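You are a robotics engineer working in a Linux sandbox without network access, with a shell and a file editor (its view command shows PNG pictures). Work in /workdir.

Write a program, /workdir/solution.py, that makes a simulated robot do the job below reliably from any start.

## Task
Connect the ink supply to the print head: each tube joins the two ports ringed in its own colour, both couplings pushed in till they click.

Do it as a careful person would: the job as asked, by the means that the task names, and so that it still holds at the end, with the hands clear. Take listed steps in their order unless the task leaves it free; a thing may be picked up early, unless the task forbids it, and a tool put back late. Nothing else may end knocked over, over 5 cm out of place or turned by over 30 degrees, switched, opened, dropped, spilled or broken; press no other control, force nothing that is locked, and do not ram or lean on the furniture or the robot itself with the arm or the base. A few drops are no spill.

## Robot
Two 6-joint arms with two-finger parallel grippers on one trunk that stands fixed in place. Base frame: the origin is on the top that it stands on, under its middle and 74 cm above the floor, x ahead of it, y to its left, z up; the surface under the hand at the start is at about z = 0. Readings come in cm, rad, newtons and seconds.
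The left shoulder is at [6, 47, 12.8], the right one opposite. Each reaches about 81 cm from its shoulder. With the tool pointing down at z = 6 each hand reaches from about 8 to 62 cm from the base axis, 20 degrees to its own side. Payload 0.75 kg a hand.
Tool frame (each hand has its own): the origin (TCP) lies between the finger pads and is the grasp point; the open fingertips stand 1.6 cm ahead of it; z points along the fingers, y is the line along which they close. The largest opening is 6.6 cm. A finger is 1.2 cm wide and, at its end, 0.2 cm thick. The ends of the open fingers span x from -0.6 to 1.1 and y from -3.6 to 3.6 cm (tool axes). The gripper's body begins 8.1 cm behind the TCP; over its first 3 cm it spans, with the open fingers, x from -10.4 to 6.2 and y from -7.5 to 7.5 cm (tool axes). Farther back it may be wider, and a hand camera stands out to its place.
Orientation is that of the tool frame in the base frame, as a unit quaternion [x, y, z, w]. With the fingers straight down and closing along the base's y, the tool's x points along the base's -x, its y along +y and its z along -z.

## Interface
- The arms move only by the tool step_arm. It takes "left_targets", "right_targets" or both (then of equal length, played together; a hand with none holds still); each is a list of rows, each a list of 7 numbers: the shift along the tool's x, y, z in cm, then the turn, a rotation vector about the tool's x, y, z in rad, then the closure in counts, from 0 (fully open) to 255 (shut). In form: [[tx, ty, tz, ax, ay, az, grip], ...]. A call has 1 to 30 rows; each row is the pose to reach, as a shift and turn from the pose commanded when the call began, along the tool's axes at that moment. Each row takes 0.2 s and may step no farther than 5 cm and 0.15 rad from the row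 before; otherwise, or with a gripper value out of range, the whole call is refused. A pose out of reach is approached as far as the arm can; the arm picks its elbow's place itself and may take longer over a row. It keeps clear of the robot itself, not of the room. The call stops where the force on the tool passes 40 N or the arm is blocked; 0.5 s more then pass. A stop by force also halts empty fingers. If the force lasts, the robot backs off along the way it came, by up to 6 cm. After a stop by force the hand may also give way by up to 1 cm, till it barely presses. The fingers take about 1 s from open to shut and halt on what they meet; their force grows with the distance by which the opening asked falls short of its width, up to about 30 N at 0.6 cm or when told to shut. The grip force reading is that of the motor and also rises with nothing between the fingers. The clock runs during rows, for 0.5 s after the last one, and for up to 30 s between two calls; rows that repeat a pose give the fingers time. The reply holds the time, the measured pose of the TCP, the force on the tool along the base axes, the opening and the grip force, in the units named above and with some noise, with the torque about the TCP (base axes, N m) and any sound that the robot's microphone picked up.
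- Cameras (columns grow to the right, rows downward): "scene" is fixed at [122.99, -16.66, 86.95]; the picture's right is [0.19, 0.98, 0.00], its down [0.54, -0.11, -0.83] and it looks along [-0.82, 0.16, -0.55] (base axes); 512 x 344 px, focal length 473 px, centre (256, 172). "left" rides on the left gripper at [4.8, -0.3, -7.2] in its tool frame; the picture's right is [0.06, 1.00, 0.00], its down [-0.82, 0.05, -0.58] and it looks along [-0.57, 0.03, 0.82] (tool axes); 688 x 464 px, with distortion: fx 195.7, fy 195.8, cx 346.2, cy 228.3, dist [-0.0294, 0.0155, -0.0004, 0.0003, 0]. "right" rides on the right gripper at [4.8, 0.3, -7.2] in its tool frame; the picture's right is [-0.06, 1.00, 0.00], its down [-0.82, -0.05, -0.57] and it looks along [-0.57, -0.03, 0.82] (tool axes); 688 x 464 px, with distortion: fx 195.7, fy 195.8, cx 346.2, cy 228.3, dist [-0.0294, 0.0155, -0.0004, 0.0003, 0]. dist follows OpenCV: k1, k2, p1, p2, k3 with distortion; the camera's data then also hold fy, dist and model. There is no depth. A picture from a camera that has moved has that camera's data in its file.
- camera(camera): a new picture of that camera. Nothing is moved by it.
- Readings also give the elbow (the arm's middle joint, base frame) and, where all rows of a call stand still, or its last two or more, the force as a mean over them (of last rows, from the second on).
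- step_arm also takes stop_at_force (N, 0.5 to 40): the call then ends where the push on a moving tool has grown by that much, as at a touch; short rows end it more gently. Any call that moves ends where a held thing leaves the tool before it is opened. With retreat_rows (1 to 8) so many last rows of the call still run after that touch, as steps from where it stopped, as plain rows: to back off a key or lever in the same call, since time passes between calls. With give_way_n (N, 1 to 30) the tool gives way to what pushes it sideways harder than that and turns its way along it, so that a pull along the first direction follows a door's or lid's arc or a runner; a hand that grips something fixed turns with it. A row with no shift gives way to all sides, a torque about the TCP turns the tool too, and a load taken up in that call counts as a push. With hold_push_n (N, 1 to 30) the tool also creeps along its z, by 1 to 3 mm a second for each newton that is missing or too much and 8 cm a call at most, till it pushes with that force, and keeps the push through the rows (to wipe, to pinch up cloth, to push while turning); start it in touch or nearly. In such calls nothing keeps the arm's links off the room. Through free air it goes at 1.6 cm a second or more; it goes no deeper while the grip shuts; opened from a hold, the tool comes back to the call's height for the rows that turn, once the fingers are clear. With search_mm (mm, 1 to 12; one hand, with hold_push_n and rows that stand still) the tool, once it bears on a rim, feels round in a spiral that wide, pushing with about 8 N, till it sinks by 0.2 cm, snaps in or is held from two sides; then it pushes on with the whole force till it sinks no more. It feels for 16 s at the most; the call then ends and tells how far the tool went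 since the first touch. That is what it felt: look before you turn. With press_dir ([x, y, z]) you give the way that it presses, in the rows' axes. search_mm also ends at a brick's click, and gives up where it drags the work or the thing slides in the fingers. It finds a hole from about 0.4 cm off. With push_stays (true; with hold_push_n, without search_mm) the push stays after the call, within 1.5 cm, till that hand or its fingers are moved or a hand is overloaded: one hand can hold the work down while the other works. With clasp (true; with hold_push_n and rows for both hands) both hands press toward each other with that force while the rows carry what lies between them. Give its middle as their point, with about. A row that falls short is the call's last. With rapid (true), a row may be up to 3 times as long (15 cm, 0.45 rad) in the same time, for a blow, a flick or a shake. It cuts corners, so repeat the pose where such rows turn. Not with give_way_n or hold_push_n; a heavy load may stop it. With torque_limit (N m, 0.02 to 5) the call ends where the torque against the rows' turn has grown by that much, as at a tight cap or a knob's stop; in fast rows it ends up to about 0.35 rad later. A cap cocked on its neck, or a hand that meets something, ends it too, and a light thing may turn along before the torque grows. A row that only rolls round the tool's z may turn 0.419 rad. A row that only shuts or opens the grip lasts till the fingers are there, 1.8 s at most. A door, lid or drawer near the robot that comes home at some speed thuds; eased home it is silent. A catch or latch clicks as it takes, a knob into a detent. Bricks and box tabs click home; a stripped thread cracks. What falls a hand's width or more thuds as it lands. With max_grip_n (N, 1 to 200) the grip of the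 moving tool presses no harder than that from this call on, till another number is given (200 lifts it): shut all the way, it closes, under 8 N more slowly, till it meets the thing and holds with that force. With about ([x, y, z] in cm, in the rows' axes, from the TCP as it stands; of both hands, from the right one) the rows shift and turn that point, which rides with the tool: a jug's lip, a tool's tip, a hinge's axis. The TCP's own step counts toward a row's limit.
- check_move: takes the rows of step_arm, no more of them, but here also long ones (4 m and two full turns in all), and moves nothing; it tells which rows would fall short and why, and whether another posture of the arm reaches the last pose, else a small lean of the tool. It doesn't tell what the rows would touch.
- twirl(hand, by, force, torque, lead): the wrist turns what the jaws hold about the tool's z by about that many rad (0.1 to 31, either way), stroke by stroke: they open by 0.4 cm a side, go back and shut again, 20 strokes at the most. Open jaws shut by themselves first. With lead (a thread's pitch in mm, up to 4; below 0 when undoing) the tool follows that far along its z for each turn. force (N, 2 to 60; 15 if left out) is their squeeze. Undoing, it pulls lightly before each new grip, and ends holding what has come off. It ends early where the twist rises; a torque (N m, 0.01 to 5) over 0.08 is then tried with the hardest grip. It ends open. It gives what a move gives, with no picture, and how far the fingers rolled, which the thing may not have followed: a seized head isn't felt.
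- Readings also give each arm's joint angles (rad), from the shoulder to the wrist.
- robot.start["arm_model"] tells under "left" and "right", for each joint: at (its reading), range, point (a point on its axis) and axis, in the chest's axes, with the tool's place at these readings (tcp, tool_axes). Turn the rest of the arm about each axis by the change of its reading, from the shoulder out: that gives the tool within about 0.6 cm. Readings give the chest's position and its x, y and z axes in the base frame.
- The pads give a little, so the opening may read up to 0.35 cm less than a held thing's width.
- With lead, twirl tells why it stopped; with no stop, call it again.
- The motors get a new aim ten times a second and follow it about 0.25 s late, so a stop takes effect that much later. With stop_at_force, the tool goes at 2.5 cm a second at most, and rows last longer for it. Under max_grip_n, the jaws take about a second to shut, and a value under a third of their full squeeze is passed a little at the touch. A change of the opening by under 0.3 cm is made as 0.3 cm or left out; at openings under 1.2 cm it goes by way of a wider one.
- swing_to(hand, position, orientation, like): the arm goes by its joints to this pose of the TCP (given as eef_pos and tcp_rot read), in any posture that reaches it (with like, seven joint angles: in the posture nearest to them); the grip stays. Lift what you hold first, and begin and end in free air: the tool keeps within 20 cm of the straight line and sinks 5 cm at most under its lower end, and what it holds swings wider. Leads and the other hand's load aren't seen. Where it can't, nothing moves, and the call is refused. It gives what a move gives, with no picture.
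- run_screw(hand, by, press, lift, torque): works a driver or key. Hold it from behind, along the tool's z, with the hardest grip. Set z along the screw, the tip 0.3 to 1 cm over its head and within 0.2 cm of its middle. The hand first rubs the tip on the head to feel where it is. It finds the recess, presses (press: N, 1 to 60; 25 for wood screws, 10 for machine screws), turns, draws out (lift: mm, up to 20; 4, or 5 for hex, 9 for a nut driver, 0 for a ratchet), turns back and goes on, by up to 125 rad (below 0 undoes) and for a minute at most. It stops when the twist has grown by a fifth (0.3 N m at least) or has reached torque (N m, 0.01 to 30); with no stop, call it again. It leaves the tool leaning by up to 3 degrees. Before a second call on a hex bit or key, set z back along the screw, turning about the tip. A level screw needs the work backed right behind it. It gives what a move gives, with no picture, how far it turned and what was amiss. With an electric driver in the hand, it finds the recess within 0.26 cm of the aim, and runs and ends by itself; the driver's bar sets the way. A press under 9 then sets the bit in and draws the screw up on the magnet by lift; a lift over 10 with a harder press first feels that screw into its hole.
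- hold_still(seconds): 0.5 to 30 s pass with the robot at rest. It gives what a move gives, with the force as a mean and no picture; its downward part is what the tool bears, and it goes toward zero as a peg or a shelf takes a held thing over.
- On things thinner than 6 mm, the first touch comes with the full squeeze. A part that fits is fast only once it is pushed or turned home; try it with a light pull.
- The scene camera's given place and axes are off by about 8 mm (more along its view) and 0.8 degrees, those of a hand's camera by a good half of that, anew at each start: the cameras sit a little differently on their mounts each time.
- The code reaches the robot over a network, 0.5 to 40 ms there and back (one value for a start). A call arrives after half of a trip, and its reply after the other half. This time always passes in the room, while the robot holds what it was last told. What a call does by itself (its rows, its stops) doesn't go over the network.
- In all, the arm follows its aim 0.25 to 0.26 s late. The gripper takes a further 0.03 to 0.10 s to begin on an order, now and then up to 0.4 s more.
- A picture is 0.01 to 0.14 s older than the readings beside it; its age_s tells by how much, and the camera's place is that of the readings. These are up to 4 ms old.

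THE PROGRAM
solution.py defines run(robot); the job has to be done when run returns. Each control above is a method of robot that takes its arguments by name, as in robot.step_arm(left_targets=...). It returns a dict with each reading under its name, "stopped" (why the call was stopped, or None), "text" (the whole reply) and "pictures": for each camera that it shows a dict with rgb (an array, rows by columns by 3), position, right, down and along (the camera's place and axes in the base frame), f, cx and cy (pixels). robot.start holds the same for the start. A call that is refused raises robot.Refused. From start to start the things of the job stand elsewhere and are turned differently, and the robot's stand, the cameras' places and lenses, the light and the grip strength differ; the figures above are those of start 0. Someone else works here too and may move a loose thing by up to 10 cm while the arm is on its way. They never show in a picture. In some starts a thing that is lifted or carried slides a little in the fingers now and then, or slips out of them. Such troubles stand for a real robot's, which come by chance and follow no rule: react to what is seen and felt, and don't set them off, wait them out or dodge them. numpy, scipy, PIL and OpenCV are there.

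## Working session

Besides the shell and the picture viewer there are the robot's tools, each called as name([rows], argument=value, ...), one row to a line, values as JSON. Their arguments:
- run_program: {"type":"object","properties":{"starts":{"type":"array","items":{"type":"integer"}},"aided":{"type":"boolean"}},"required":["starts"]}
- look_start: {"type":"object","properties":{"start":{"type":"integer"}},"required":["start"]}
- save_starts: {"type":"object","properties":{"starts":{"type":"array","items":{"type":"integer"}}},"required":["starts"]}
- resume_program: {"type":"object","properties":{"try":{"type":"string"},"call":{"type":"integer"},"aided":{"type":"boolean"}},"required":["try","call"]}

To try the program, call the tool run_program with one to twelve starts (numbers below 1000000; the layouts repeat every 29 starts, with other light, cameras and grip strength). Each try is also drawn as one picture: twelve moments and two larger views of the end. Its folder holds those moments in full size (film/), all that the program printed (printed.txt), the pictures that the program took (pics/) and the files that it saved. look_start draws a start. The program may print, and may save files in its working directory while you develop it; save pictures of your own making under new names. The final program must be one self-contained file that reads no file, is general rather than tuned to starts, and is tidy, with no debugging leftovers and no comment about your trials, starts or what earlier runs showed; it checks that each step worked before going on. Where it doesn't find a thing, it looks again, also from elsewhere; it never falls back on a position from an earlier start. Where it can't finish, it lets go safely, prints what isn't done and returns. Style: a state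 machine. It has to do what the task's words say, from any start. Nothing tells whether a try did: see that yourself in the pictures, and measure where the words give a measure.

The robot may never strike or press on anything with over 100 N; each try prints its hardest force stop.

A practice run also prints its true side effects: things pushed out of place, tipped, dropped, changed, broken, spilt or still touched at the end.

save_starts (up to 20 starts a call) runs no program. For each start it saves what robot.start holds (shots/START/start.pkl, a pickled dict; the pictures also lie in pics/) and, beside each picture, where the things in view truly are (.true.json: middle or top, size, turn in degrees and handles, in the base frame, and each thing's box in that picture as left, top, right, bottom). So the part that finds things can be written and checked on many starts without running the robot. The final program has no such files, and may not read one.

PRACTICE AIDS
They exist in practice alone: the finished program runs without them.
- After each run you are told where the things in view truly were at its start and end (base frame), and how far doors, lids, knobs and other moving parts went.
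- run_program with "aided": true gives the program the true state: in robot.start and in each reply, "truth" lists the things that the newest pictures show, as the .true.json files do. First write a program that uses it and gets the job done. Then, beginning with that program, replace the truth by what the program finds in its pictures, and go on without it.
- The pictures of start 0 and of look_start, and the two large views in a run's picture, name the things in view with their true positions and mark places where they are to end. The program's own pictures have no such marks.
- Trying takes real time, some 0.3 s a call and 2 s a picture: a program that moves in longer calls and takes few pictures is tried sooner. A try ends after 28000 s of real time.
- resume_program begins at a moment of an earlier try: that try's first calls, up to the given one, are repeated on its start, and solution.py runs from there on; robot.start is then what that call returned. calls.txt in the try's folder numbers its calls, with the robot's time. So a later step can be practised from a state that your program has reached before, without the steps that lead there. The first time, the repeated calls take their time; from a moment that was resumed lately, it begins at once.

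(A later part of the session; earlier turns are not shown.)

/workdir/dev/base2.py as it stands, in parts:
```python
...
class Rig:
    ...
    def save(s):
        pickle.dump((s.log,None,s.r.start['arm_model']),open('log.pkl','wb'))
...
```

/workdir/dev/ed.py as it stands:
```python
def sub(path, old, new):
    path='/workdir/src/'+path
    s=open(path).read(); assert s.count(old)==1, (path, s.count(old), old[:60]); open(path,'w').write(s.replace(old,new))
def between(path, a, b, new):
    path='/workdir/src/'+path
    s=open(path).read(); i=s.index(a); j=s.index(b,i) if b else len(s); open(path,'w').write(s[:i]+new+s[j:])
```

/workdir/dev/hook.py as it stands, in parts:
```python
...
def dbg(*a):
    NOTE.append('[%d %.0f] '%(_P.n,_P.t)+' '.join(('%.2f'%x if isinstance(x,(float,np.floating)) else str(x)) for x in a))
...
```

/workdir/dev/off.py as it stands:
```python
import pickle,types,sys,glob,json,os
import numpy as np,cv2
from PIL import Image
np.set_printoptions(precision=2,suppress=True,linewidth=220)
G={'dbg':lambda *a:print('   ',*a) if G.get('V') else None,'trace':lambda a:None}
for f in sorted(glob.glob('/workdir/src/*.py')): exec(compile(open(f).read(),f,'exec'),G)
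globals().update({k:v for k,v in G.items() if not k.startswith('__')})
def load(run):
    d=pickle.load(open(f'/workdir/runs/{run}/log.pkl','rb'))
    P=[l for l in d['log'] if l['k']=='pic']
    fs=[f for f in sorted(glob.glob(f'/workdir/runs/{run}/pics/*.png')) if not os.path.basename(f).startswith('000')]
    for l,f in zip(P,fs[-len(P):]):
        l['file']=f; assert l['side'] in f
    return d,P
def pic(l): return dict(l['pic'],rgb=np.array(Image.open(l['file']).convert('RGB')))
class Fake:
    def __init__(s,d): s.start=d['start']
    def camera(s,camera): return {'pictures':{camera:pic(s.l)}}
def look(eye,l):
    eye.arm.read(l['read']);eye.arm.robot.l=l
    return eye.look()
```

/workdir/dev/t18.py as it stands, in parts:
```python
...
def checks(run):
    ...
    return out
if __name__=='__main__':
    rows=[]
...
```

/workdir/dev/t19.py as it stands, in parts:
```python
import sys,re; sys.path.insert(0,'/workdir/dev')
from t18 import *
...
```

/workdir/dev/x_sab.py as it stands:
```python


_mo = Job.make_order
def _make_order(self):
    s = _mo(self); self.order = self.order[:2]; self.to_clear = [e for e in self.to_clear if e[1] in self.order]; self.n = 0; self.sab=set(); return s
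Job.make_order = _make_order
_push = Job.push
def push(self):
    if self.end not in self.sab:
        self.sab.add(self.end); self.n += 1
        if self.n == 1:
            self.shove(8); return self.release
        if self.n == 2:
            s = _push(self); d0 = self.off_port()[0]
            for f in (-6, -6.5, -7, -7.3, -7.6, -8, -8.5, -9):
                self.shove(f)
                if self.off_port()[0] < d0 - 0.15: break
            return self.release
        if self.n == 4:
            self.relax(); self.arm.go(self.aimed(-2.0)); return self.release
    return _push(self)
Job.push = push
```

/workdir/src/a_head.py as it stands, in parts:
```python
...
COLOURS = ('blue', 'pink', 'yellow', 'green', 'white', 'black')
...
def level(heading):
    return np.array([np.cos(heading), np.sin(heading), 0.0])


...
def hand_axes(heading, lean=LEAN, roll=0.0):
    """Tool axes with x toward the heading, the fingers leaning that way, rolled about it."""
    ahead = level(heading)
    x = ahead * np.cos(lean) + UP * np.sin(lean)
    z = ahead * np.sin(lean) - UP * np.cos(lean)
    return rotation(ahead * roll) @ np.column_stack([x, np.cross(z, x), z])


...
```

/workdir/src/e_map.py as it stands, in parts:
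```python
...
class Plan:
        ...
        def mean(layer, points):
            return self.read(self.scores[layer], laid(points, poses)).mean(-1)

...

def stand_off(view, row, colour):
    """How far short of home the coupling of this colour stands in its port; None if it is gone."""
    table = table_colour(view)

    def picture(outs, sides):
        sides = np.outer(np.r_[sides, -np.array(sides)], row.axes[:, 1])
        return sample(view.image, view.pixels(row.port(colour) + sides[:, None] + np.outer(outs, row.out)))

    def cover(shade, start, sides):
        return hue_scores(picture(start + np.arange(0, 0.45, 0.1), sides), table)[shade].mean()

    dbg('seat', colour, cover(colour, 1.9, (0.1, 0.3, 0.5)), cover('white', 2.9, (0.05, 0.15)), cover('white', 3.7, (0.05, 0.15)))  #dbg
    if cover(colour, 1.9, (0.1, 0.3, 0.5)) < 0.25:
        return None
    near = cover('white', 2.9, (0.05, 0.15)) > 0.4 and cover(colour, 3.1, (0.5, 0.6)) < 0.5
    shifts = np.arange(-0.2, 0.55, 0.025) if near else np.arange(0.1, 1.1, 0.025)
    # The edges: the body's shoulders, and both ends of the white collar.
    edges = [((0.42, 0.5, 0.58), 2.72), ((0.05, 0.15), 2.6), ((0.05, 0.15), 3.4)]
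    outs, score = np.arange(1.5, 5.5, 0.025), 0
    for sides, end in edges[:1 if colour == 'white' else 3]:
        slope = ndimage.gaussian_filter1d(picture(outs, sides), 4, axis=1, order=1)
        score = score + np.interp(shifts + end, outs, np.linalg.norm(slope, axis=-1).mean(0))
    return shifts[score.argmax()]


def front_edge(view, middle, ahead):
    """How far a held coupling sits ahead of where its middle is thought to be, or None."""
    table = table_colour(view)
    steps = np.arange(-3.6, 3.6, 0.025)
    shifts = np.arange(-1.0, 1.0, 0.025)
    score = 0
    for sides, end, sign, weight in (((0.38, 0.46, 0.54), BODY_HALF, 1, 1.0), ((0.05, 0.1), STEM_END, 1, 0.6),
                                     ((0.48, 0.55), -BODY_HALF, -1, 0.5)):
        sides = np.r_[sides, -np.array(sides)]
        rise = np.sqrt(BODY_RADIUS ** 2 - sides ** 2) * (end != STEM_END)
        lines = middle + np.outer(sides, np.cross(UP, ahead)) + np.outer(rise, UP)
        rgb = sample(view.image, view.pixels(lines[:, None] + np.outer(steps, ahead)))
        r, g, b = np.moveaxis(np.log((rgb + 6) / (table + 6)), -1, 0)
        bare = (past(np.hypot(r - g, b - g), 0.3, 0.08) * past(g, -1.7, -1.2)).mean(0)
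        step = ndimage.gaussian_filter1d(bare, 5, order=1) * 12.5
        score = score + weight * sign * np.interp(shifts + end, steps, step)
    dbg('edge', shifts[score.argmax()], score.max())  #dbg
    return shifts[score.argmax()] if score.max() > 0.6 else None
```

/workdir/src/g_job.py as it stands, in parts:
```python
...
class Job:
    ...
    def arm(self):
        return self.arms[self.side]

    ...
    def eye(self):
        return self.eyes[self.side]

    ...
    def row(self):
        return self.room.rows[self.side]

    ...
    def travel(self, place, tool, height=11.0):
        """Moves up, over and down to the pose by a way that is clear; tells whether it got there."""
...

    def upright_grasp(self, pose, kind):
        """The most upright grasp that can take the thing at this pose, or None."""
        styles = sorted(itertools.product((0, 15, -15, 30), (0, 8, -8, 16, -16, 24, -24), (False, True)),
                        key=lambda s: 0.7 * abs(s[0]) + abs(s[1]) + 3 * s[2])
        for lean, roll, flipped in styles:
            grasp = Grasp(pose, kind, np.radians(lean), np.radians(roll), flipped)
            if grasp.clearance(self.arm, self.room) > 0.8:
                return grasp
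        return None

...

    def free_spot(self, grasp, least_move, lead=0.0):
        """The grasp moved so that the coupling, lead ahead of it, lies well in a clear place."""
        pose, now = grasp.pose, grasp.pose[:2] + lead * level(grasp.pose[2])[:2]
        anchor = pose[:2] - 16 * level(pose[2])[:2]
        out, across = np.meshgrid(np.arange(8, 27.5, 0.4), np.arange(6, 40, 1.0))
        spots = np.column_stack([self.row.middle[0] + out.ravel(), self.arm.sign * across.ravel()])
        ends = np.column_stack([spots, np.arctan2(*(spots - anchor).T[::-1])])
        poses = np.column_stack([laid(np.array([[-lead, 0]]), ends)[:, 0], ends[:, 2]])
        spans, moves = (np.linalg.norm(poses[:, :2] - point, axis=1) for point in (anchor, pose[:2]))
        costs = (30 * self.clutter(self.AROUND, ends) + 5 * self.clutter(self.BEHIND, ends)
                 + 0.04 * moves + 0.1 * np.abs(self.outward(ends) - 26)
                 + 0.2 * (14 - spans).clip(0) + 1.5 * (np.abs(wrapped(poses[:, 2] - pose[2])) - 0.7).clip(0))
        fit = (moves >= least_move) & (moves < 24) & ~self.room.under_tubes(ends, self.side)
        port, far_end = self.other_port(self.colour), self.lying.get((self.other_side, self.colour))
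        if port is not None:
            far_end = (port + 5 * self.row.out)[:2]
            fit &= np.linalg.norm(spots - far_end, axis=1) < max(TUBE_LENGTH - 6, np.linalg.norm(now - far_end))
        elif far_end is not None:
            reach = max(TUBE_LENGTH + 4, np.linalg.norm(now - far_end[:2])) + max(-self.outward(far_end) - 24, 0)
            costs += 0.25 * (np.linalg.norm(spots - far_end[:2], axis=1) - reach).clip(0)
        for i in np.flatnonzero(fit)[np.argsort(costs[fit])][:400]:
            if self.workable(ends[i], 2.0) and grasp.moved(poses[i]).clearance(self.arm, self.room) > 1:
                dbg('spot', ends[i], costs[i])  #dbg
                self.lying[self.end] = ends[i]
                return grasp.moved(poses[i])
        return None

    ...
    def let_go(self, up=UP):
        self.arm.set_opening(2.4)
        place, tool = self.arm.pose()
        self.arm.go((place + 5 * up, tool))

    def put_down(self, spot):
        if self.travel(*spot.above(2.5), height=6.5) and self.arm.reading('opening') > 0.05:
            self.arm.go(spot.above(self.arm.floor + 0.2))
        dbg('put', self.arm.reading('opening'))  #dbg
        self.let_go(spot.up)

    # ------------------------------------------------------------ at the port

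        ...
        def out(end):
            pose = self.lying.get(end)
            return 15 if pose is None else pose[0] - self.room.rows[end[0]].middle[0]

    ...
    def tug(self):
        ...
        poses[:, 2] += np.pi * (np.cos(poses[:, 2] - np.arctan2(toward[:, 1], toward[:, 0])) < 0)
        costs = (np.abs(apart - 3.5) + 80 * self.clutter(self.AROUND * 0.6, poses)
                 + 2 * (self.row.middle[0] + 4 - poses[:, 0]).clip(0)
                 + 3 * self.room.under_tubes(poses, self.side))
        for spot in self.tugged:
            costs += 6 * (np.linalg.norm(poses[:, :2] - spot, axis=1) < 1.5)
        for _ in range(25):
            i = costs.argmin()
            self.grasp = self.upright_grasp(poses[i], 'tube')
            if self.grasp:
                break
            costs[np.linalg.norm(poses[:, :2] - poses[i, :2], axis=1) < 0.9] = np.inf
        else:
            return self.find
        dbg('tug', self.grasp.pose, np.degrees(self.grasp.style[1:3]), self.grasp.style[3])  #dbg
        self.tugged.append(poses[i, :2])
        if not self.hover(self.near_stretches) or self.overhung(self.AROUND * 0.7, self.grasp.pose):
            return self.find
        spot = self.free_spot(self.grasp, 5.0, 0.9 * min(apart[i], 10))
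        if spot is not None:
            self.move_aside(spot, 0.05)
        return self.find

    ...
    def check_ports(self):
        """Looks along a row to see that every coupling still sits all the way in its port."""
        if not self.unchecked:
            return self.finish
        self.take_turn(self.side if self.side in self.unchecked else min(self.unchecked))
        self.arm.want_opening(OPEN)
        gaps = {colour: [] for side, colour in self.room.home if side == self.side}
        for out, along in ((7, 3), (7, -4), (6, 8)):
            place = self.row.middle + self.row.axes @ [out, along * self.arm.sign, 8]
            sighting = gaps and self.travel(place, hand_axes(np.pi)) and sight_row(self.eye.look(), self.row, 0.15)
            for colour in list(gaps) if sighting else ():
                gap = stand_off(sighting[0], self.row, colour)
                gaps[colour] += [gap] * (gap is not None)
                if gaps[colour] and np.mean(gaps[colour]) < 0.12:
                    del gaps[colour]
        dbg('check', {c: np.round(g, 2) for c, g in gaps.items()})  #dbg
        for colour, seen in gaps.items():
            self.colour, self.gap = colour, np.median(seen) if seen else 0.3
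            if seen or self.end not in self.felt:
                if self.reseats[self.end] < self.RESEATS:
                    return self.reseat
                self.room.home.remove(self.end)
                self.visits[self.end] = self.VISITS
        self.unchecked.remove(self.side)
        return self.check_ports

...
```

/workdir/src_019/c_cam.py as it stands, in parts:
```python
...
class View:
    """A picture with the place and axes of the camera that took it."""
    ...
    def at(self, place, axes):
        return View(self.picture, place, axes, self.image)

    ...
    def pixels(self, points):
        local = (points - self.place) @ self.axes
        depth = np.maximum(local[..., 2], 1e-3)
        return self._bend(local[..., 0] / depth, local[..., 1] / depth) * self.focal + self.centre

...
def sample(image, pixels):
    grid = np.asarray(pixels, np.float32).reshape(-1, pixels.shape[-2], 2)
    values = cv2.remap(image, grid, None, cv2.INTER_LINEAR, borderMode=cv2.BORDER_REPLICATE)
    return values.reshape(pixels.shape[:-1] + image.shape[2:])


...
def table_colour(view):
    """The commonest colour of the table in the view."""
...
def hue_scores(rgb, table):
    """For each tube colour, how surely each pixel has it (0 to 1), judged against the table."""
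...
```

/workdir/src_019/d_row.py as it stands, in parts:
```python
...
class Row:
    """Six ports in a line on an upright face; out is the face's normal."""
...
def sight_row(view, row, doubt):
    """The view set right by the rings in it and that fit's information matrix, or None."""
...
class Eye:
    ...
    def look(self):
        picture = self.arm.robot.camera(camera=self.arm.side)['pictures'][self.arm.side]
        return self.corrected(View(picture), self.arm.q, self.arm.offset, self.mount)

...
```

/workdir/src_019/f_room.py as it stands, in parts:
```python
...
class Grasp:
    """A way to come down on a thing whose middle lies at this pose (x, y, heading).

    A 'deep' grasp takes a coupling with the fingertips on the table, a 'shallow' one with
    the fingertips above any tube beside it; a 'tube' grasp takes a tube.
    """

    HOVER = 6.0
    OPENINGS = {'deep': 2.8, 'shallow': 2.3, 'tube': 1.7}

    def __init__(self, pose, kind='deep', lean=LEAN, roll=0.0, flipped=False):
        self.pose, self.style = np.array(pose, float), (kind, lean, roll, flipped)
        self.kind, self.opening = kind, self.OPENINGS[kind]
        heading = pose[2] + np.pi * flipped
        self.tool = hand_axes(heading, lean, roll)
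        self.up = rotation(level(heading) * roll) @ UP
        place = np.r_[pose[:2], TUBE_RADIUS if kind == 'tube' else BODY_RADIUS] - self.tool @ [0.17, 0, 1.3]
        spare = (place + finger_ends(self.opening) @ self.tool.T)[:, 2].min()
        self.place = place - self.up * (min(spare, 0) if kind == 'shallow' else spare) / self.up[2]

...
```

```bash
cd /workdir; cat > /tmp/e5.py <<'E'
import sys; sys.path.insert(0,'/workdir/dev')
from ed import *
sub('g_job.py','''                self.lying[self.end] = ends[i]
''','')
sub('g_job.py','''        self.let_go(spot.up)
''','''        self.let_go(spot.up)
        self.lying[self.end] = spot.coupling
''')
sub('g_job.py','''    def free_spot(self, grasp, least_move, lead=0.0):
        """The grasp moved so that the coupling, lead ahead of it, lies well in a clear place."""
        pose, now = grasp.pose, grasp.pose[:2] + lead * level(grasp.pose[2])[:2]
''','''    def free_spot(self, grasp, least_move):
        """The grasp moved so that the coupling lies well in a clear place, or None."""
        pose, now = grasp.pose, grasp.coupling[:2]
''')
sub('g_job.py',"[[-lead, 0]]","[[-grasp.lead, 0]]")
sub('g_job.py',"self.free_spot(self.grasp, 5.0, 0.9 * min(apart[i], 10))","self.free_spot(self.grasp, 5.0)")
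sub('g_job.py',"self.upright_grasp(poses[i], 'tube')","self.upright_grasp(poses[i], 'tube', 0.9 * min(apart[i], 10))")
sub('g_job.py',"def upright_grasp(self, pose, kind):","def upright_grasp(self, pose, kind, lead=0.0):")
sub('g_job.py',"np.radians(roll), flipped)","np.radians(roll), flipped, lead)")
sub('f_room.py','''    the fingertips above any tube beside it; a 'tube' grasp takes a tube.
''','''    the fingertips above any tube beside it; a 'tube' grasp takes a tube, whose coupling
    lies by lead ahead of it.
''')
sub('f_room.py','''roll=0.0, flipped=False):
        self.pose, self.style = np.array(pose, float), (kind, lean, roll, flipped)
        self.kind, self.opening = kind, self.OPENINGS[kind]
''','''roll=0.0, flipped=False, lead=0.0):
        self.pose, self.style = np.array(pose, float), (kind, lean, roll, flipped, lead)
        self.kind, self.opening, self.lead = kind, self.OPENINGS[kind], lead
        self.coupling = self.pose + lead * level(pose[2])
''')
E
python3 /tmp/e5.py; ./build.sh dev 900 dev/x_sab.py
```

```text
1656 solution.py
```

run_program(starts=[1,5,2,18], aided=true)

```text
start 1: the program ran to its end; ended at 445 s after 353 calls; force stops 0; side effects: none; picture: runs/022_start1/film.png
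truly, at the start (base frame, cm): yellow ink tube middle [42.8, 3.1, 0.3]; yellow coupling middle [43.6, -23.2, 0.7], turned -178.0 degrees; yellow coupling middle [42.1, 29.4, 0.7], turned 2.0 degrees; black ink tube middle [39.9, -4.7, 0.3]; black coupling middle [40.4, -31.0, 0.7], turned -179.0 degrees; black coupling middle [39.5, 21.6, 0.7], turned 1.0 degrees; green ink tube middle [32.8, 10.1, 0.3]; green coupling middle [33.1, -16.1, 0.7], turned -179.0 degrees; green coupling middle [32.5, 36.4, 0.7], turned -178.0 degrees; pink ink tube middle [25.6, -5.5, 0.4]; pink coupling middle [31.5, -30.3, 0.7], turned -3.0 degrees; pink coupling middle [17.1, 19.1, 0.7], turned -171.0 degrees; white ink tube middle [28.8, 3.2, 0.5]; white coupling middle [24.1, -20.7, 0.7], turned 140.0 degrees; white coupling middle [19.1, 25.7, 0.7], turned 45.0 degrees; blue ink tube middle [22.8, 6.4, 0.3]
truly, at the end (base frame, cm): yellow ink tube middle [42.8, 3.1, 0.3]; yellow coupling middle [43.6, -23.2, 0.7], turned -178.0 degrees; yellow coupling middle [42.1, 29.4, 0.7], turned 2.0 degrees; black ink tube middle [39.9, -4.7, 0.3]; black coupling middle [40.4, -31.0, 0.7], turned -179.0 degrees; black coupling middle [39.5, 21.6, 0.7], turned 1.0 degrees; green ink tube middle [35.5, 9.8, 0.3]; green coupling middle [33.9, -16.3, 0.7], turned 174.0 degrees; green coupling middle [32.4, 35.6, 0.7], turned 17.0 degrees; pink ink tube middle [27.4, -5.1, 0.5]; pink coupling middle [33.9, -30.5, 0.7], turned -172.0 degrees; pink coupling middle [18.9, 19.8, 0.7], turned 22.0 degrees; white ink tube middle [29.9, 1.3, 1.9]; white coupling middle [17.2, -9.8, 4.0], turned -93.0 degrees; white coupling middle [17.2, 13.1, 4.0], turned -92.0 degrees; blue ink tube middle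 [25.3, -3.1, 1.9]
Not done: the pink tube is not connected on the left.
Not done: the yellow tube is not connected on the left.
Not done: the green tube is not connected on the left.
Not done: the black tube is not connected on the left.
Not done: the pink tube is not connected on the right.
Not done: the yellow tube is not connected on the right.
Not done: the green tube is not connected on the right.
Not done: the black tube is not connected on the right.
calls 353 sim 445.1 real 673 cpu 12

start 5: the program ran to its end; ended at 359 s after 292 calls; force stops 0; side effects: none; picture: runs/022_start5/film.png
truly, at the start (base frame, cm): yellow ink tube middle [40.2, 4.8, 0.3]; yellow coupling middle [42.0, -21.4, 0.7], turned -175.0 degrees; yellow coupling middle [38.6, 31.0, 0.7], turned 2.0 degrees; black ink tube middle [37.5, -4.5, 0.4]; black coupling middle [34.5, -30.6, 0.7], turned -5.0 degrees; black coupling middle [40.4, 21.6, 0.7], turned 128.0 degrees; green ink tube middle [33.2, 5.0, 0.3]; green coupling middle [33.9, -21.2, 0.7], turned -177.0 degrees; green coupling middle [36.1, 30.9, 0.7], turned 165.0 degrees; pink ink tube middle [37.6, -2.5, 0.4]; pink coupling middle [41.8, -28.4, 0.7], turned 5.0 degrees; pink coupling middle [35.3, 23.5, 0.7], turned 176.0 degrees; white ink tube middle [30.1, 16.8, 0.3]; white coupling middle [31.9, -9.2, 0.7], turned 14.0 degrees; white coupling middle [31.8, 42.9, 0.7], turned -5.0 degrees; blue ink tube middle [26.5, 7.8, 0.3]
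truly, at the end (base frame, cm): yellow ink tube middle [40.2, 4.8, 0.3]; yellow coupling middle [42.0, -21.4, 0.7], turned -173.0 degrees; yellow coupling middle [38.5, 31.0, 0.7], turned 2.0 degrees; black ink tube middle [37.5, -4.5, 0.4]; black coupling middle [34.5, -30.6, 0.7], turned -5.0 degrees; black coupling middle [40.3, 21.6, 0.7], turned 166.0 degrees; green ink tube middle [35.0, 5.0, 0.3]; green coupling middle [34.0, -21.1, 0.7], turned 175.0 degrees; green coupling middle [36.0, 31.1, 0.7], turned 167.0 degrees; pink ink tube middle [37.8, -2.5, 0.4]; pink coupling middle [41.8, -28.5, 0.7], turned 8.0 degrees; pink coupling middle [35.5, 23.6, 0.7], turned 179.0 degrees; white ink tube middle [30.0, 2.1, 2.0]; white coupling middle [17.2, -9.8, 4.0], turned 81.0 degrees; white coupling middle [17.2, 13.1, 4.0], turned -81.0 degrees; blue ink tube middle [25.4, -3.2, 1.7]
Not done: the pink tube is not connected on the left.
Not done: the yellow tube is not connected on the left.
Not done: the green tube is not connected on the left.
Not done: the black tube is not connected on the left.
Not done: the pink tube is not connected on the right.
Not done: the yellow tube is not connected on the right.
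Not done: the green tube is not connected on the right.
Not done: the black tube is not connected on the right.
calls 292 sim 358.8 real 532 cpu 8

start 2: the program ran to its end; ended at 749 s after 593 calls; force stops 0; side effects: none; picture: runs/022_start2/film.png
truly, at the start (base frame, cm): yellow ink tube middle [37.3, 11.7, 0.3]; yellow coupling middle [46.9, -12.6, 0.7], turned 20.0 degrees; yellow coupling middle [32.4, 37.0, 0.7], turned 178.0 degrees; black ink tube middle [39.7, 5.8, 0.4]; black coupling middle [37.6, -20.2, 0.7], turned 180.0 degrees; black coupling middle [39.3, 31.8, 0.7], turned 13.0 degrees; green ink tube middle [37.6, 2.1, 0.3]; green coupling middle [41.2, -22.7, 0.7], turned 167.0 degrees; green coupling middle [33.7, 26.9, 0.7], turned 50.0 degrees; pink ink tube middle [25.2, -7.9, 0.4]; pink coupling middle [30.2, -33.6, 0.7], turned 8.0 degrees; pink coupling middle [17.5, 17.1, 0.7], turned -158.0 degrees; white ink tube middle [25.4, 9.9, 0.4]; white coupling middle [23.9, -16.1, 0.7], turned 152.0 degrees; white coupling middle [24.0, 36.2, 0.7], turned 3.0 degrees; blue ink tube middle [21.4, 0.5, 0.3]
truly, at the end (base frame, cm): yellow ink tube middle [37.3, 11.8, 0.3]; yellow coupling middle [47.1, -12.5, 0.7], turned 39.0 degrees; yellow coupling middle [32.4, 37.1, 0.7], turned -11.0 degrees; black ink tube middle [39.7, 5.8, 0.4]; black coupling middle [37.6, -20.2, 0.7], turned 180.0 degrees; black coupling middle [39.3, 31.8, 0.7], turned 13.0 degrees; green ink tube middle [37.7, 2.3, 0.3]; green coupling middle [41.4, -23.1, 0.7], turned 171.0 degrees; green coupling middle [32.8, 27.6, 0.7], turned 86.0 degrees; pink ink tube middle [28.5, -3.9, 1.9]; pink coupling middle [17.2, -18.7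, 4.0], turned 94.0 degrees; pink coupling middle [17.2, 5.5, 4.0], turned 90.0 degrees; white ink tube middle [30.9, 6.0, 0.4]; white coupling middle [26.1, -17.9, 0.7], turned -39.0 degrees; white coupling middle [25.6, 31.2, 0.7], turned -162.0 degrees; blue ink tube middle [25.5, -3.2, 1.6]
Not done: the yellow tube is not connected on the left.
Not done: the green tube is not connected on the left.
Not done: the white tube is not connected on the left.
Not done: the black tube is not connected on the left.
Not done: the yellow tube is not connected on the right.
Not done: the green tube is not connected on the right.
Not done: the white tube is not connected on the right.
Not done: the black tube is not connected on the right.
calls 593 sim 749.4 real 1253 cpu 16

start 18: the program ran to its end; ended at 402 s after 317 calls; force stops 0; side effects: none; picture: runs/022_start18/film.png
truly, at the start (base frame, cm): yellow ink tube middle [40.6, 12.7, 0.3]; yellow coupling middle [41.6, -13.5, 0.7], turned -178.0 degrees; yellow coupling middle [39.6, 39.0, 0.7], turned 2.0 degrees; black ink tube middle [37.0, 0.2, 0.3]; black coupling middle [35.4, -26.0, 0.7], turned 177.0 degrees; black coupling middle [38.7, 26.4, 0.7], turned -4.0 degrees; green ink tube middle [35.2, 17.2, 0.3]; green coupling middle [34.0, -9.0, 0.7], turned 178.0 degrees; green coupling middle [36.4, 43.4, 0.7], turned 178.0 degrees; pink ink tube middle [21.7, -6.0, 0.3]; pink coupling middle [24.5, -32.2, 0.7], turned 6.0 degrees; pink coupling middle [18.8, 20.1, 0.7], turned -174.0 degrees; white ink tube middle [30.1, 7.4, 0.3]; white coupling middle [29.9, -18.9, 0.7], turned -167.0 degrees; white coupling middle [30.3, 33.7, 0.7], turned -1.0 degrees; blue ink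 tube middle [25.5, 12.3, 0.3]
truly, at the end (base frame, cm): yellow ink tube middle [40.6, 12.7, 0.3]; yellow coupling middle [41.6, -13.5, 0.7], turned -177.0 degrees; yellow coupling middle [39.6, 39.0, 0.7], turned 2.0 degrees; black ink tube middle [37.3, 0.2, 0.3]; black coupling middle [35.4, -26.0, 0.7], turned 176.0 degrees; black coupling middle [38.6, 26.4, 0.7], turned -6.0 degrees; green ink tube middle [36.3, 17.2, 0.3]; green coupling middle [36.2, -9.0, 0.7], turned 172.0 degrees; green coupling middle [36.4, 43.5, 0.7], turned -3.0 degrees; pink ink tube middle [29.7, -1.5, 1.8]; pink coupling middle [17.2, -13.8, 4.0], turned 8.0 degrees; pink coupling middle [17.2, 10.5, 4.0], turned -88.0 degrees; white ink tube middle [32.2, 7.0, 0.3]; white coupling middle [29.9, -18.9, 0.7], turned 167.0 degrees; white coupling middle [30.3, 33.1, 0.7], turned 2.0 degrees; blue ink tube middle [25.4, 1.7, 1.7]
Not done: the yellow tube is not connected on the left.
Not done: the green tube is not connected on the left.
Not done: the white tube is not connected on the left.
Not done: the black tube is not connected on the left.
Not done: the yellow tube is not connected on the right.
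Not done: the green tube is not connected on the right.
Not done: the white tube is not connected on the right.
Not done: the black tube is not connected on the right.
calls 317 sim 401.6 real 574 cpu 10
```

```bash
cd /workdir; python3 dev/notes.py 022_start1,022_start5,022_start2,022_start18 215 1000 | sed 's/array//g; s/>check_ports/>C/g' | cut -c1-400
```

```text
===== 022_start1 took(-0.18,1.25) sight | 12:1.00* pull0.77 OK
[174 237] R-white 24,-22,h237 >pick >tug at 29,-15,h234 c0.05
[182 246] R-white 24,-22,h237 >pick >tug at 32,-11,h243 c0.03 to 29,-26,h-109/0.3 took(0.21,0.27)
[200 269] R-white 27,-30,h246 >pick took(-0.20,1.25) sight z3.8 t91 | 12:1.00* OK
[226 304] L-white 29,26,h110 >pick took(0.05,1.26) sight z3.9 t89 | 6:0.00 o0.20 6:0.30 OK >C {{'white': ([], dtype=float64), 'blue': ([0.57, 0.57, 0.8])}} >reseat >lost
[266 348] L-white 20,15,h168 >shift c0.08 [30 -16]  to 24,25,h136/0.4 took(-0.10,1.26)
[281 366] L-white 24,25,h137 >pick took(-0.03,1.25) sight z4.1 t89 | 6:0.04 o0.28 14:1.04* OK >C {{'blue': ([0.57, 0.57, 0.65])}} >reseat 13:1.00* OK >C {{}} >C {{'blue': ([0.2 , 0.2 , 0.22])}} >reseat 8:1.14 10:1.15 12:1.16 14:1.16 OK >C {{}} >C {{}} >C >finish
===== 022_start5 32,-31,h270 >pick c0.04 took(-0.06,1.25) sight z3.8 t90 | 6:0.02 o0.25 6:0.28 OK >C {{'blue': ([0.57, 0.55, 0.57]), 'white': ([], dtype=float64)}} >reseat 8:0.24 10:0.28 12:0.32 >back_out sight | 6:0.28 8:0.36 10:0.36 12:0.37 14:0.40 >back_out sight | 14:0.96* OK >C {{'white': ([], dtype=float64)}} >reseat >lost
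[241 301] R-white 22,-14,h201 >pick took(-0.27,1.25) sight z4.1 t88 | 12:0.99* OK >C {{}} >C {{'blue': ([0.3 , 0.27, -0.05])}} >reseat 8:1.07 10:1.07 12:1.08 14:1.08 OK >C {{}} >C {{}} >C >finish
===== 022_start2 took(-0.17,1.25) sight | 12:0.96* pull0.69 OK
[172 239] R-pink 29,-25,h274 >pick took(-0.18,1.25) sight z3.9 t90 | 12:1.01* OK
[199 274] L-pink 37,26,h65 >pick took(-0.17,1.25) sight z4.1 t88 | 6:0.24 OK >C {{'pink': ([], dtype=float64), 'blue': ([0.55, 0.55, 0.1])}} >reseat >lost
[237 321] L-pink 18,9,h213 >shift >tug at 21,10,h216 to 24,21,h163/3.8 took(-0.02,0.10)
[257 347] L-pink 25,21,h151 >pick took(-0.04,1.25) sight | 6:0.38 8:0.38 10:0.39 12:0.40 14:0.41 13:0.56 13:0.58 14:0.62 17:0.64! >back_out sight z4.4 t76 | 13:1.00* OK >C {{'pink': ([0.72, -0.08, 0.7]), 'blue': ([0.55, 0.5 , 0.12])}} >reseat 8:0.20 10:0.21 >back_out sight z4.0 t91 | 6:0.13 o0.15 6:0.15 o0.13 6:0.13 | 6:0.05 o0.08 6:0.09 o0.09 6:0.10 | 6:0.06 o0.07 6:0.04 o0.08 6:0.08 | >lay_back 
[353 466] L-pink 37,23,h92 >pick took(-0.10,1.25) sight z4.2 t75 | 6:0.28 8:0.31 10:0.33 12:0.34 >back_out sight z4.5 t75 | 6:0.26 8:0.32 10:0.35 12:0.36 14:0.38 >back_out sight z4.4 t84 | 6:0.26 8:0.26 10:0.27 >back_out >lay_back to 25,25,h123/0.5
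[408 532] L-pink 25,24,h118 >pick took(-0.04,1.25) sight z4.2 t80 | 6:0.24 8:0.36 10:0.39 12:0.40 14:0.40 >back_out sight z4.6 t79 | 14:0.99* OK >C {{'pink': ([0.7, -0.1, 0.7]), 'blue': ([0.55, 0.5 , 0.27])}} >reseat 8:0.21 10:0.22 >back_out sight z4.0 t89 | 6:0.15 o0.15 6:0.18 8:0.18 10:0.20 >back_out sight z3.8 t96 | 6:0.01 o0.00 6:0.00 o0.02 6:0.02 | 6:-0.07 o-0.05 6:-0.05 o-0.04 6:-0.04 | 6:-0
[513 659] L-pink 25,24,h121 >pick took(0.00,1.25) sight z4.2 t81 | 6:0.29 8:0.30 10:0.30 12:0.32 >back_out sight z4.3 t81 | 12:0.97* OK >C {{'blue': ([0.57, 0.55, 0.45])}} >reseat 14:1.08* OK >C {{}} >C {{'blue': ([0.27, 0.27, 0.3])}} >reseat 8:0.94 10:0.94 12:0.95 14:0.95 OK >C {{}} >C {{}} >C >finish
===== 022_start18 sight z3.9 t91 | 12:1.00* pull0.74 OK
[168 230] R-blue 26,-22,h275 >pick took(-0.11,1.26) sight | 12:1.06* OK
[195 264] L-blue 26,27,h99 >pick took(-0.01,1.26) sight | 6:0.26 OK >C {{'blue': ([], dtype=float64), 'pink': ([0.55, 0.55, 0.55])}} >reseat >lost
[233 306] L-blue 20,23,h130 >shift [0 24]  to 23,23,h118/0.8 took(0.09,1.26)
[248 324] L-blue 23,23,h121 >pick took(-0.05,1.26) sight | 12:1.04* OK >C {{'pink': ([0.57, 0.57, 0.55])}} >reseat 13:0.95* OK >C {{}} >C {{'pink': ([0.22, 0.22, 0.47])}} >reseat 8:0.98 10:0.99 12:1.00 14:0.99 OK >C {{}} >C {{}} >C >finish
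```

```bash
cd /workdir; cat > dev/t20.py <<'E'
import sys,re; sys.path.insert(0,'/workdir/dev')
from t18 import *
import pickle as pk
# collect all check crops with truth
D=[]
for run in sys.argv[1:]:
    for l,e,v,ok in checks(run):
        for c in COLOURS:
            port=e.row.port(c)
            k=[np.array(k) for t in l['truth'] if t['name']==c+' ink tube' for k in (t['corners'][0],t['corners'][-1])]
            if not k: continue
            k=min(k,key=lambda k:np.linalg.norm(k-port))
            inport=abs(k[1]-port[1])<0.8 and abs(k[2]-4)<0.7 and k[0]<21
            D.append(dict(run=run,n=l['n'],side=l['side'],c=c,gap=k[0]-19.3 if inport else None,file=l['file'],pic=l['pic'],place=v.place,axes=v.axes,ok=ok,fingers=np.packbits(e.fingers),row=(e.row.place,)))
pk.dump(D,open('dev/checks.pkl','wb')); print(len(D))
E
python3 dev/t20.py $(ls runs | grep -E '^0(19|21|22)'); sed -n 1,60p src/c_cam.py; sed -n 1,50p src/d_row.py
```

```text
# ---------------------------------------------------------------- pictures

class View:
    """A picture with the place and axes of the camera that took it."""

    def __init__(self, picture, place=None, axes=None, image=None):
        self.picture = picture
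        self.image = picture['rgb'].astype(np.float32) if image is None else image
        self.place = np.array(picture['position'], float) if place is None else place
        self.axes = axes if axes is not None else squared_up(
            np.column_stack([picture['right'], picture['down'], picture['along']]))
        self.focal = np.array([picture['f'], picture.get('fy', picture['f'])])
        self.centre = np.array([picture['cx'], picture['cy']])
        self.dist = np.array(picture.get('dist', np.zeros(5)), float)

    def at(self, place, axes):
        return View(self.picture, place, axes, self.image)

    def nudged(self, step):
        return self.at(self.place + step[:3], rotation(step[3:]) @ self.axes)

    def _bend(self, x, y):
        k1, k2, p1, p2, k3 = self.dist
        r2 = np.minimum(x * x + y * y, 6.0)
        gain = 1 + r2 * (k1 + r2 * (k2 + r2 * k3))
        return np.stack([x * gain + 2 * p1 * x * y + p2 * (r2 + 2 * x * x),
                         y * gain + p1 * (r2 + 2 * y * y) + 2 * p2 * x * y], -1)

    def pixels(self, points):
        local = (points - self.place) @ self.axes
        depth = np.maximum(local[..., 2], 1e-3)
        return self._bend(local[..., 0] / depth, local[..., 1] / depth) * self.focal + self.centre

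    def rays(self, pixels):
        goal = (np.asarray(pixels, float) - self.centre) / self.focal
        flat = goal.copy()
        for _ in range(10):
            flat += 0.8 * (goal - self._bend(flat[..., 0], flat[..., 1]))
        return np.concatenate([flat, np.ones_like(flat[..., :1])], -1) @ self.axes.T

    def on_plane(self, pixels, point, normal):
        rays = self.rays(pixels)
        return self.place + rays * ((point - self.place) @ normal / (rays @ normal))[..., None]

    def inside(self, pixels, border=3):
        return np.all((pixels > border) & (pixels < np.array(self.image.shape[1::-1]) - border), -1)


def sample(image, pixels):
    grid = np.asarray(pixels, np.float32).reshape(-1, pixels.shape[-2], 2)
    values = cv2.remap(image, grid, None, cv2.INTER_LINEAR, borderMode=cv2.BORDER_REPLICATE)
    return values.reshape(pixels.shape[:-1] + image.shape[2:])


def gauss_newton(residuals, guess, prior, spread, rounds=6, soft=3.0):
    """Robust least squares with a Gaussian prior; also gives the data's information matrix."""
    guess = np.array(guess, float)
    for _ in range(rounds):


# ---------------------------------------------------------------- the ports

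class Row:
    """Six ports in a line on an upright face; out is the face's normal."""

    PITCHES = (3.8, 4.5)

    def __init__(self, place, pitch, colours):
        self.pitch, self.colours = pitch, colours
        self.half_length = 2.5 * pitch + 3.2
        self.put(place)

    def put(self, place):
        self.place = np.array(place, float)
        self.middle = np.array([place[0], place[1], PORT_HEIGHT])
        self.axes = rotation(UP * place[2])
        self.out, self.along = self.axes.T[:2]
        self.ports = self.middle + np.outer(np.arange(6) - 2.5, self.along) * self.pitch

    def port(self, colour):
        return self.ports[self.colours.index(colour)]

    def local(self, points):
        return (points - self.middle) @ self.axes

    def hides(self, points, eye):
        """Whether the box covers these points of the table, or hides them from the eye."""
        points, eye = self.local(points), self.local(eye)
        share = eye[0] / np.maximum(eye[0] - points[..., 0], 1e-6)
        crossing = eye[1] + share * (points[..., 1] - eye[1])
        beside = np.minimum(np.abs(crossing), np.abs(points[..., 1])) > self.half_length + 0.5
        return (points[..., 0] < 0) & ~beside

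    def circle(self, count):
        angles = np.linspace(0, 2 * np.pi, count, endpoint=False)
        return np.outer(np.cos(angles), self.along) + np.outer(np.sin(angles), UP)


def coloured_discs(view):
    """Round coloured patches that could be rings: (colour, pixel, place, apparent scale)."""
    discs = []
    scores = hue_scores(cv2.GaussianBlur(view.image, (0, 0), 0.6), table_colour(view))
    for colour in COLOURS[:4]:
        mask = (scores[colour] > 0.35).astype(np.uint8)
        for contour in cv2.findContours(mask, cv2.RETR_EXTERNAL, cv2.CHAIN_APPROX_NONE)[0]:
            if cv2.contourArea(contour) < 60:
                continue
            pixel, sizes, _ = cv2.fitEllipse(contour)Traceback (most recent call last):
  File "/workdir/dev/t20.py", line 7, in <module>
    for l,e,v,ok in checks(run):
                    ~~~~~~^^^^^
  File "/workdir/dev/t18.py", line 10, in checks
    e=calibrated(run,l['side']); v=look(e,l); s=sight_row(v,e.row,0.15)
  File "/workdir/dev/t8.py", line 8, in calibrated
    v=look(e,l);V.append(v)
  File "/workdir/dev/off.py", line 20, in look
    eye.arm.read(l['read']);eye.arm.robot.l=l
    ~~~~~~~~~~~~^^^^^^^^^^^
  File "/workdir/src/b_arm.py", line 28, in read
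    self.clicked |= 'snap' in reply['text']
                              ~~~~~^^^^^^^^
KeyError: 'text'
```

```bash
cd /workdir; sed -i "s/eye.arm.read(l\['read'\]);/eye.arm.read(dict(l['read'],text=''));/" dev/off.py; python3 dev/t20.py $(ls runs | grep -E '^0(19|21|22)'); cat > dev/t21.py <<'E'
import sys; sys.path.insert(0,'/workdir/dev')
from off import *
import pickle as pk
D=pk.load(open('dev/checks.pkl','rb'))
ORD={'right':('black','blue','pink','yellow','white','green'),'left':('pink','black','white','blue','green','yellow')}
IM={}
def setup(d):
    if d['file'] not in IM: IM[d['file']]=View(pic(d)).at(d['place'],d['axes'])
    v=IM[d['file']]; row=Row(d['row'][0],4.5 if d['side']=='right' else 3.8,ORD[d['side']])
    f=np.unpackbits(d['fingers']).reshape(v.image.shape[:2]).astype(bool)
    return v,row,f
def crop(d,txt):
    v,row,f=setup(d)
    a,b=np.meshgrid(np.arange(-0.6,5.2,0.04),np.arange(-1.6,1.6,0.04),indexing='ij')
    pts=row.port(d['c'])+a[...,None]*row.axes[:,0]+b[...,None]*row.axes[:,1]
    im=np.ascontiguousarray(sample(v.image,v.pixels(pts)).clip(0,255).astype('u1'))
    for o in (0,2.6,3.4): y=int((o+0.6)/0.04); cv2.line(im,(0,y),(8,y),(255,0,0),1)
    cv2.putText(im,txt,(1,140),0,0.38,(255,255,0),1); return im
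def show(T):
    while len(T)%13: T.append(T[0]*0)
    Image.fromarray(np.vstack([np.hstack(T[i:i+13]) for i in range(0,len(T),13)])).save('v/m.png')
if __name__=='__main__':
    T=[];n=0
    for d in D:
        v,row,f=setup(d)
        g=stand_off(v,row,d['c'])
        bad=(g is None)!=(d['gap'] is None) or (g is not None and abs(g-d['gap'])>0.13)
        if bad and (d['gap'] is not None or g<0.15): T.append(crop(d,'%s %s'%tuple('-' if x is None else '%.2f'%x for x in (d['gap'],g))))
        n+=d['gap'] is not None
    print(n,len(T)); show(T[:52])
E
python3 dev/t21.py
```

```text
690
244 30
```

View /workdir/v/m.png

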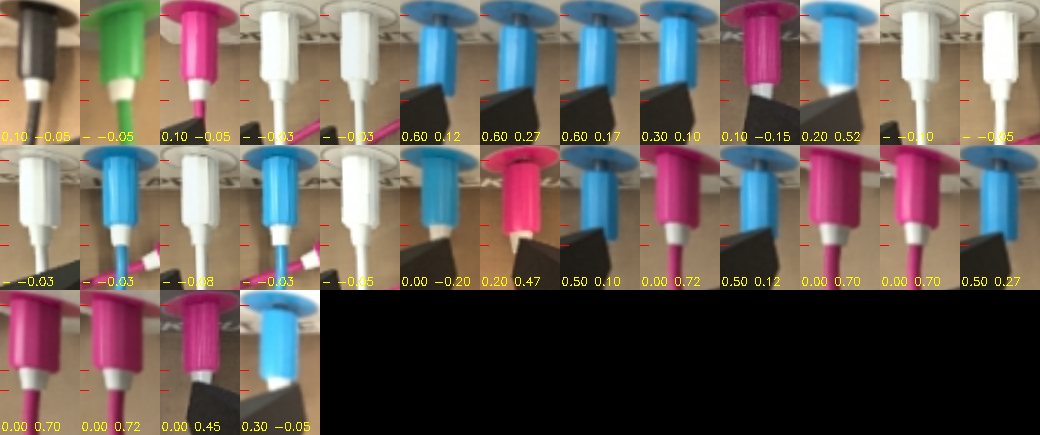

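```bash
cd /workdir; cat > /tmp/e6.py <<'E'
import sys; sys.path.insert(0,'/workdir/dev')
from ed import *
between('e_map.py','def stand_off(','def front_edge','''def stand_off(view, fingers, row, colour):
    """How far short of home the coupling of this colour stands in its port; None if it isn't seen."""
    outs, shifts = np.arange(1.6, 4.2, 0.025), np.arange(-0.3, 1.1, 0.025)
    sides = np.array([0.5, 0.58] if colour == 'white' else [0.05, 0.15, 0.25, 0.5, 0.58])
    sides = np.r_[sides, -sides]
    pixels = view.pixels(row.port(colour) + np.outer(sides, row.along)[:, None] + np.outer(outs, row.out))
    rgb = sample(view.image, pixels)
    body = rgb[:, outs < 2.3]
    if (sample(fingers.astype(np.float32), pixels).max() > 0
            or hue_scores(body, table_colour(view))[colour].mean() < 0.25):
        return None
    # The body ends where its own colour does; its shoulders show a little farther out.
    unlike = np.linalg.norm(rgb - np.median(body, 1, keepdims=True), axis=-1)
    steps = ndimage.gaussian_filter1d(unlike, 4, axis=1, order=1)
    score = np.mean([np.interp(shifts + 2.58 + 0.12 * (abs(side) > 0.4), outs, step)
                     for side, step in zip(sides, steps)], 0)
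    dbg('seat', colour, shifts[score.argmax()], score.max())  #dbg
    return shifts[score.argmax()] if score.max() > 1.5 else None


''')
sub('g_job.py',"stand_off(sighting[0], self.row, colour)","stand_off(sighting[0], self.eye.fingers, self.row, colour)")
sub('g_job.py',"((7, 3), (7, -4), (6, 8))","((7.5, 3), (7.5, -4), (8, 8))")
E
python3 /tmp/e6.py; grep -n "def find_fingers" -A22 src/d_row.py; cat > /tmp/t.py <<'E'
import sys; sys.path.insert(0,'/workdir/dev')
from t21 import *
import off
S=[]; off.G['dbg']=lambda *a:S.append(a[-1])
T=[];R=[]
for d in D:
    v,row,f=setup(d); S.append(0)
    g=stand_off(v,f,row,d['c'])
    if d['gap'] is not None and g is not None: R.append((COLOURS.index(d['c']),d['gap'],g,S[-1]))
    bad=(g is None)!=(d['gap'] is None) or (g is not None and abs(g-d['gap'])>0.15)
    if bad and (d['gap'] is not None or g<0.15): T.append(crop(d,'%s %s'%tuple('-' if x is None else '%.2f'%x for x in (d['gap'],g))))
R=np.array(R)
for i,c in enumerate(COLOURS):
    r=R[(R[:,0]==i)&(R[:,1]<0.15)]; print(c,len(r),np.percentile(r[:,2],[0,50,100]),np.percentile(r[:,3],[0,50]))
print(sorted(map(tuple,R[R[:,1]>0.15][:,1:3].round(2).tolist())))
print(len(T)); show(T[:65])
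E
python3 /tmp/t.py
```

```text
201:    def find_fingers(self, views):
202-        """The open fingers are what stays dark in every view; notes their front corners."""
203-        light = np.array([view.image.mean(-1) / table_colour(view).mean() for view in views])
204-        brightest = cv2.GaussianBlur(light.max(0), (0, 0), 1.0)
205-        self.fingers = ndimage.binary_dilation(brightest < 0.62, iterations=3)
206-        usual = np.sort(light, 0)[len(views) // 2:].mean(0)
207-        place, tool = self.arm.pose()
208-        corners = []
209-        for expected, inward in zip(views[-1].pixels(place + self.FINGER_CORNERS @ tool.T), (1, -1)):
210-            grid = expected + np.stack(np.meshgrid(*[np.arange(-36, 36, 0.25)] * 2), -1)
211-            patch = sample(usual, grid)
212-            dark = patch < (np.percentile(patch, 3) + np.percentile(patch, 85)) / 2
213-            labels = ndimage.label(dark)[0]
214-            finger = grid[labels == np.bincount(labels[dark]).argmax()]
215-            reach = finger @ [0.6 * inward, -0.8]
216-            corners.append(finger[reach > reach.max() - 0.3].mean(0))
217-        self.corners = np.array(corners)
218-
219-    def fit(self):
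220-        def misfit(values):
221-            row = Row(values[12:], self.row.pitch, self.row.colours)
222-            errors = []
223-            for raw, q, place, axes, weight in self.sightings:
blue 42 [-0.07 -0.02  0.03] [7.36 9.43]
pink 35 [-0.07 -0.02  0.15] [6.55 7.53]
yellow 1 [0. 0. 0.] [8.55 8.55]
green 16 [-0.05  0.    0.05] [6.64 8.72]
white 26 [-0.05  0.03  0.13] [ 7.   11.78]
black 11 [-0.07 -0.02  0.03] [10.28 14.33]
[(0.2, 0.15), (0.2, 0.15), (0.2, 0.15), (0.2, 0.18), (0.2, 0.2), (0.2, 0.2), (0.2, 0.2), (0.2, 0.2), (0.2, 0.23), (0.2, 0.23), (0.2, 0.23), (0.3, 0.2), (0.3, 0.25), (0.3, 0.28), (0.3, 0.3), (0.3, 0.3), (0.3, 0.33), (0.5, 0.55), (0.5, 0.55), (0.5, 0.58), (0.5, 0.58), (0.5, 0.58), (0.5, 0.58), (0.5, 0.58), (0.5, 0.58), (0.5, 0.58), (0.5, 0.58), (0.5, 0.58), (0.5, 0.58), (0.5, 0.6), (0.5, 0.6), (0.5, 0.6), (0.5, 0.6), (0.5, 0.63), (0.6, 0.58), (0.6, 0.58), (0.6, 0.58)]
88
```

View /workdir/v/m.png

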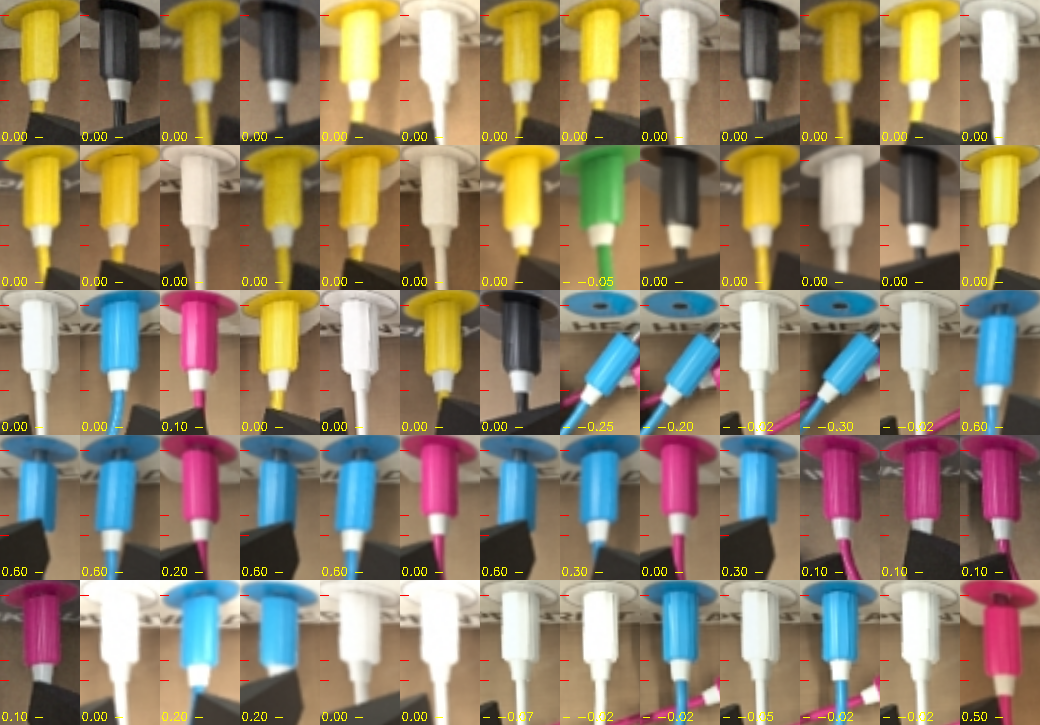

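```bash
cd /workdir; cat > /tmp/e7.py <<'E'
import sys; sys.path.insert(0,'/workdir/dev')
from ed import *
sub('e_map.py',"np.arange(1.6, 4.2, 0.025), np.arange(-0.3, 1.1, 0.025)","np.arange(1.6, 3.9, 0.025), np.arange(-0.3, 1.0, 0.025)")
sub('e_map.py',"if score.max() > 1.5 else None","if score.max() > 4 and shifts[score.argmax()] > -0.17 else None")
between('g_job.py',"        gaps = {colour: [] for side","        dbg('check'",'''        # A coupling that lies below its port can pass for one in it, but not from two places.
        gaps = {colour: [] for side, colour in self.room.home if side == self.side}
        for along in (4, -4, 9, -9):
            place = self.row.middle + self.row.axes @ [8.5, along * self.arm.sign, 8]
            sighting = gaps and self.travel(place, hand_axes(np.pi)) and sight_row(self.eye.look(), self.row, 0.15)
            for colour in list(gaps) if sighting else ():
                gap = stand_off(sighting[0], self.eye.fingers, self.row, colour)
                gaps[colour] += [] if gap is None else [gap]
                if len(gaps[colour]) > 1 and np.median(gaps[colour]) < 0.12:
                    del gaps[colour]
''')
sub('g_job.py','''            self.colour, self.gap = colour, np.median(seen) if seen else 0.3
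            if seen or self.end not in self.felt:''','''            self.colour, self.gap = colour, np.median(seen) if len(seen) > 1 else 0.2
            if len(seen) > 1 or self.end not in self.felt:''')
E
python3 /tmp/e7.py; python3 /tmp/t.py | head -6; ./build.sh dev 1500
```

```text
blue 43 [-0.07 -0.02  0.03] [7.36 9.38]
pink 36 [-0.07 -0.02  0.15] [6.55 7.58]
yellow 9 [-0.05  0.    0.03] [5.69 7.63]
green 16 [-0.05  0.    0.05] [6.64 8.72]
white 34 [-0.05  0.03  0.13] [ 7.   12.05]
black 14 [-0.07 -0.02  0.03] [ 9.8  14.32]
1630 solution.py
```

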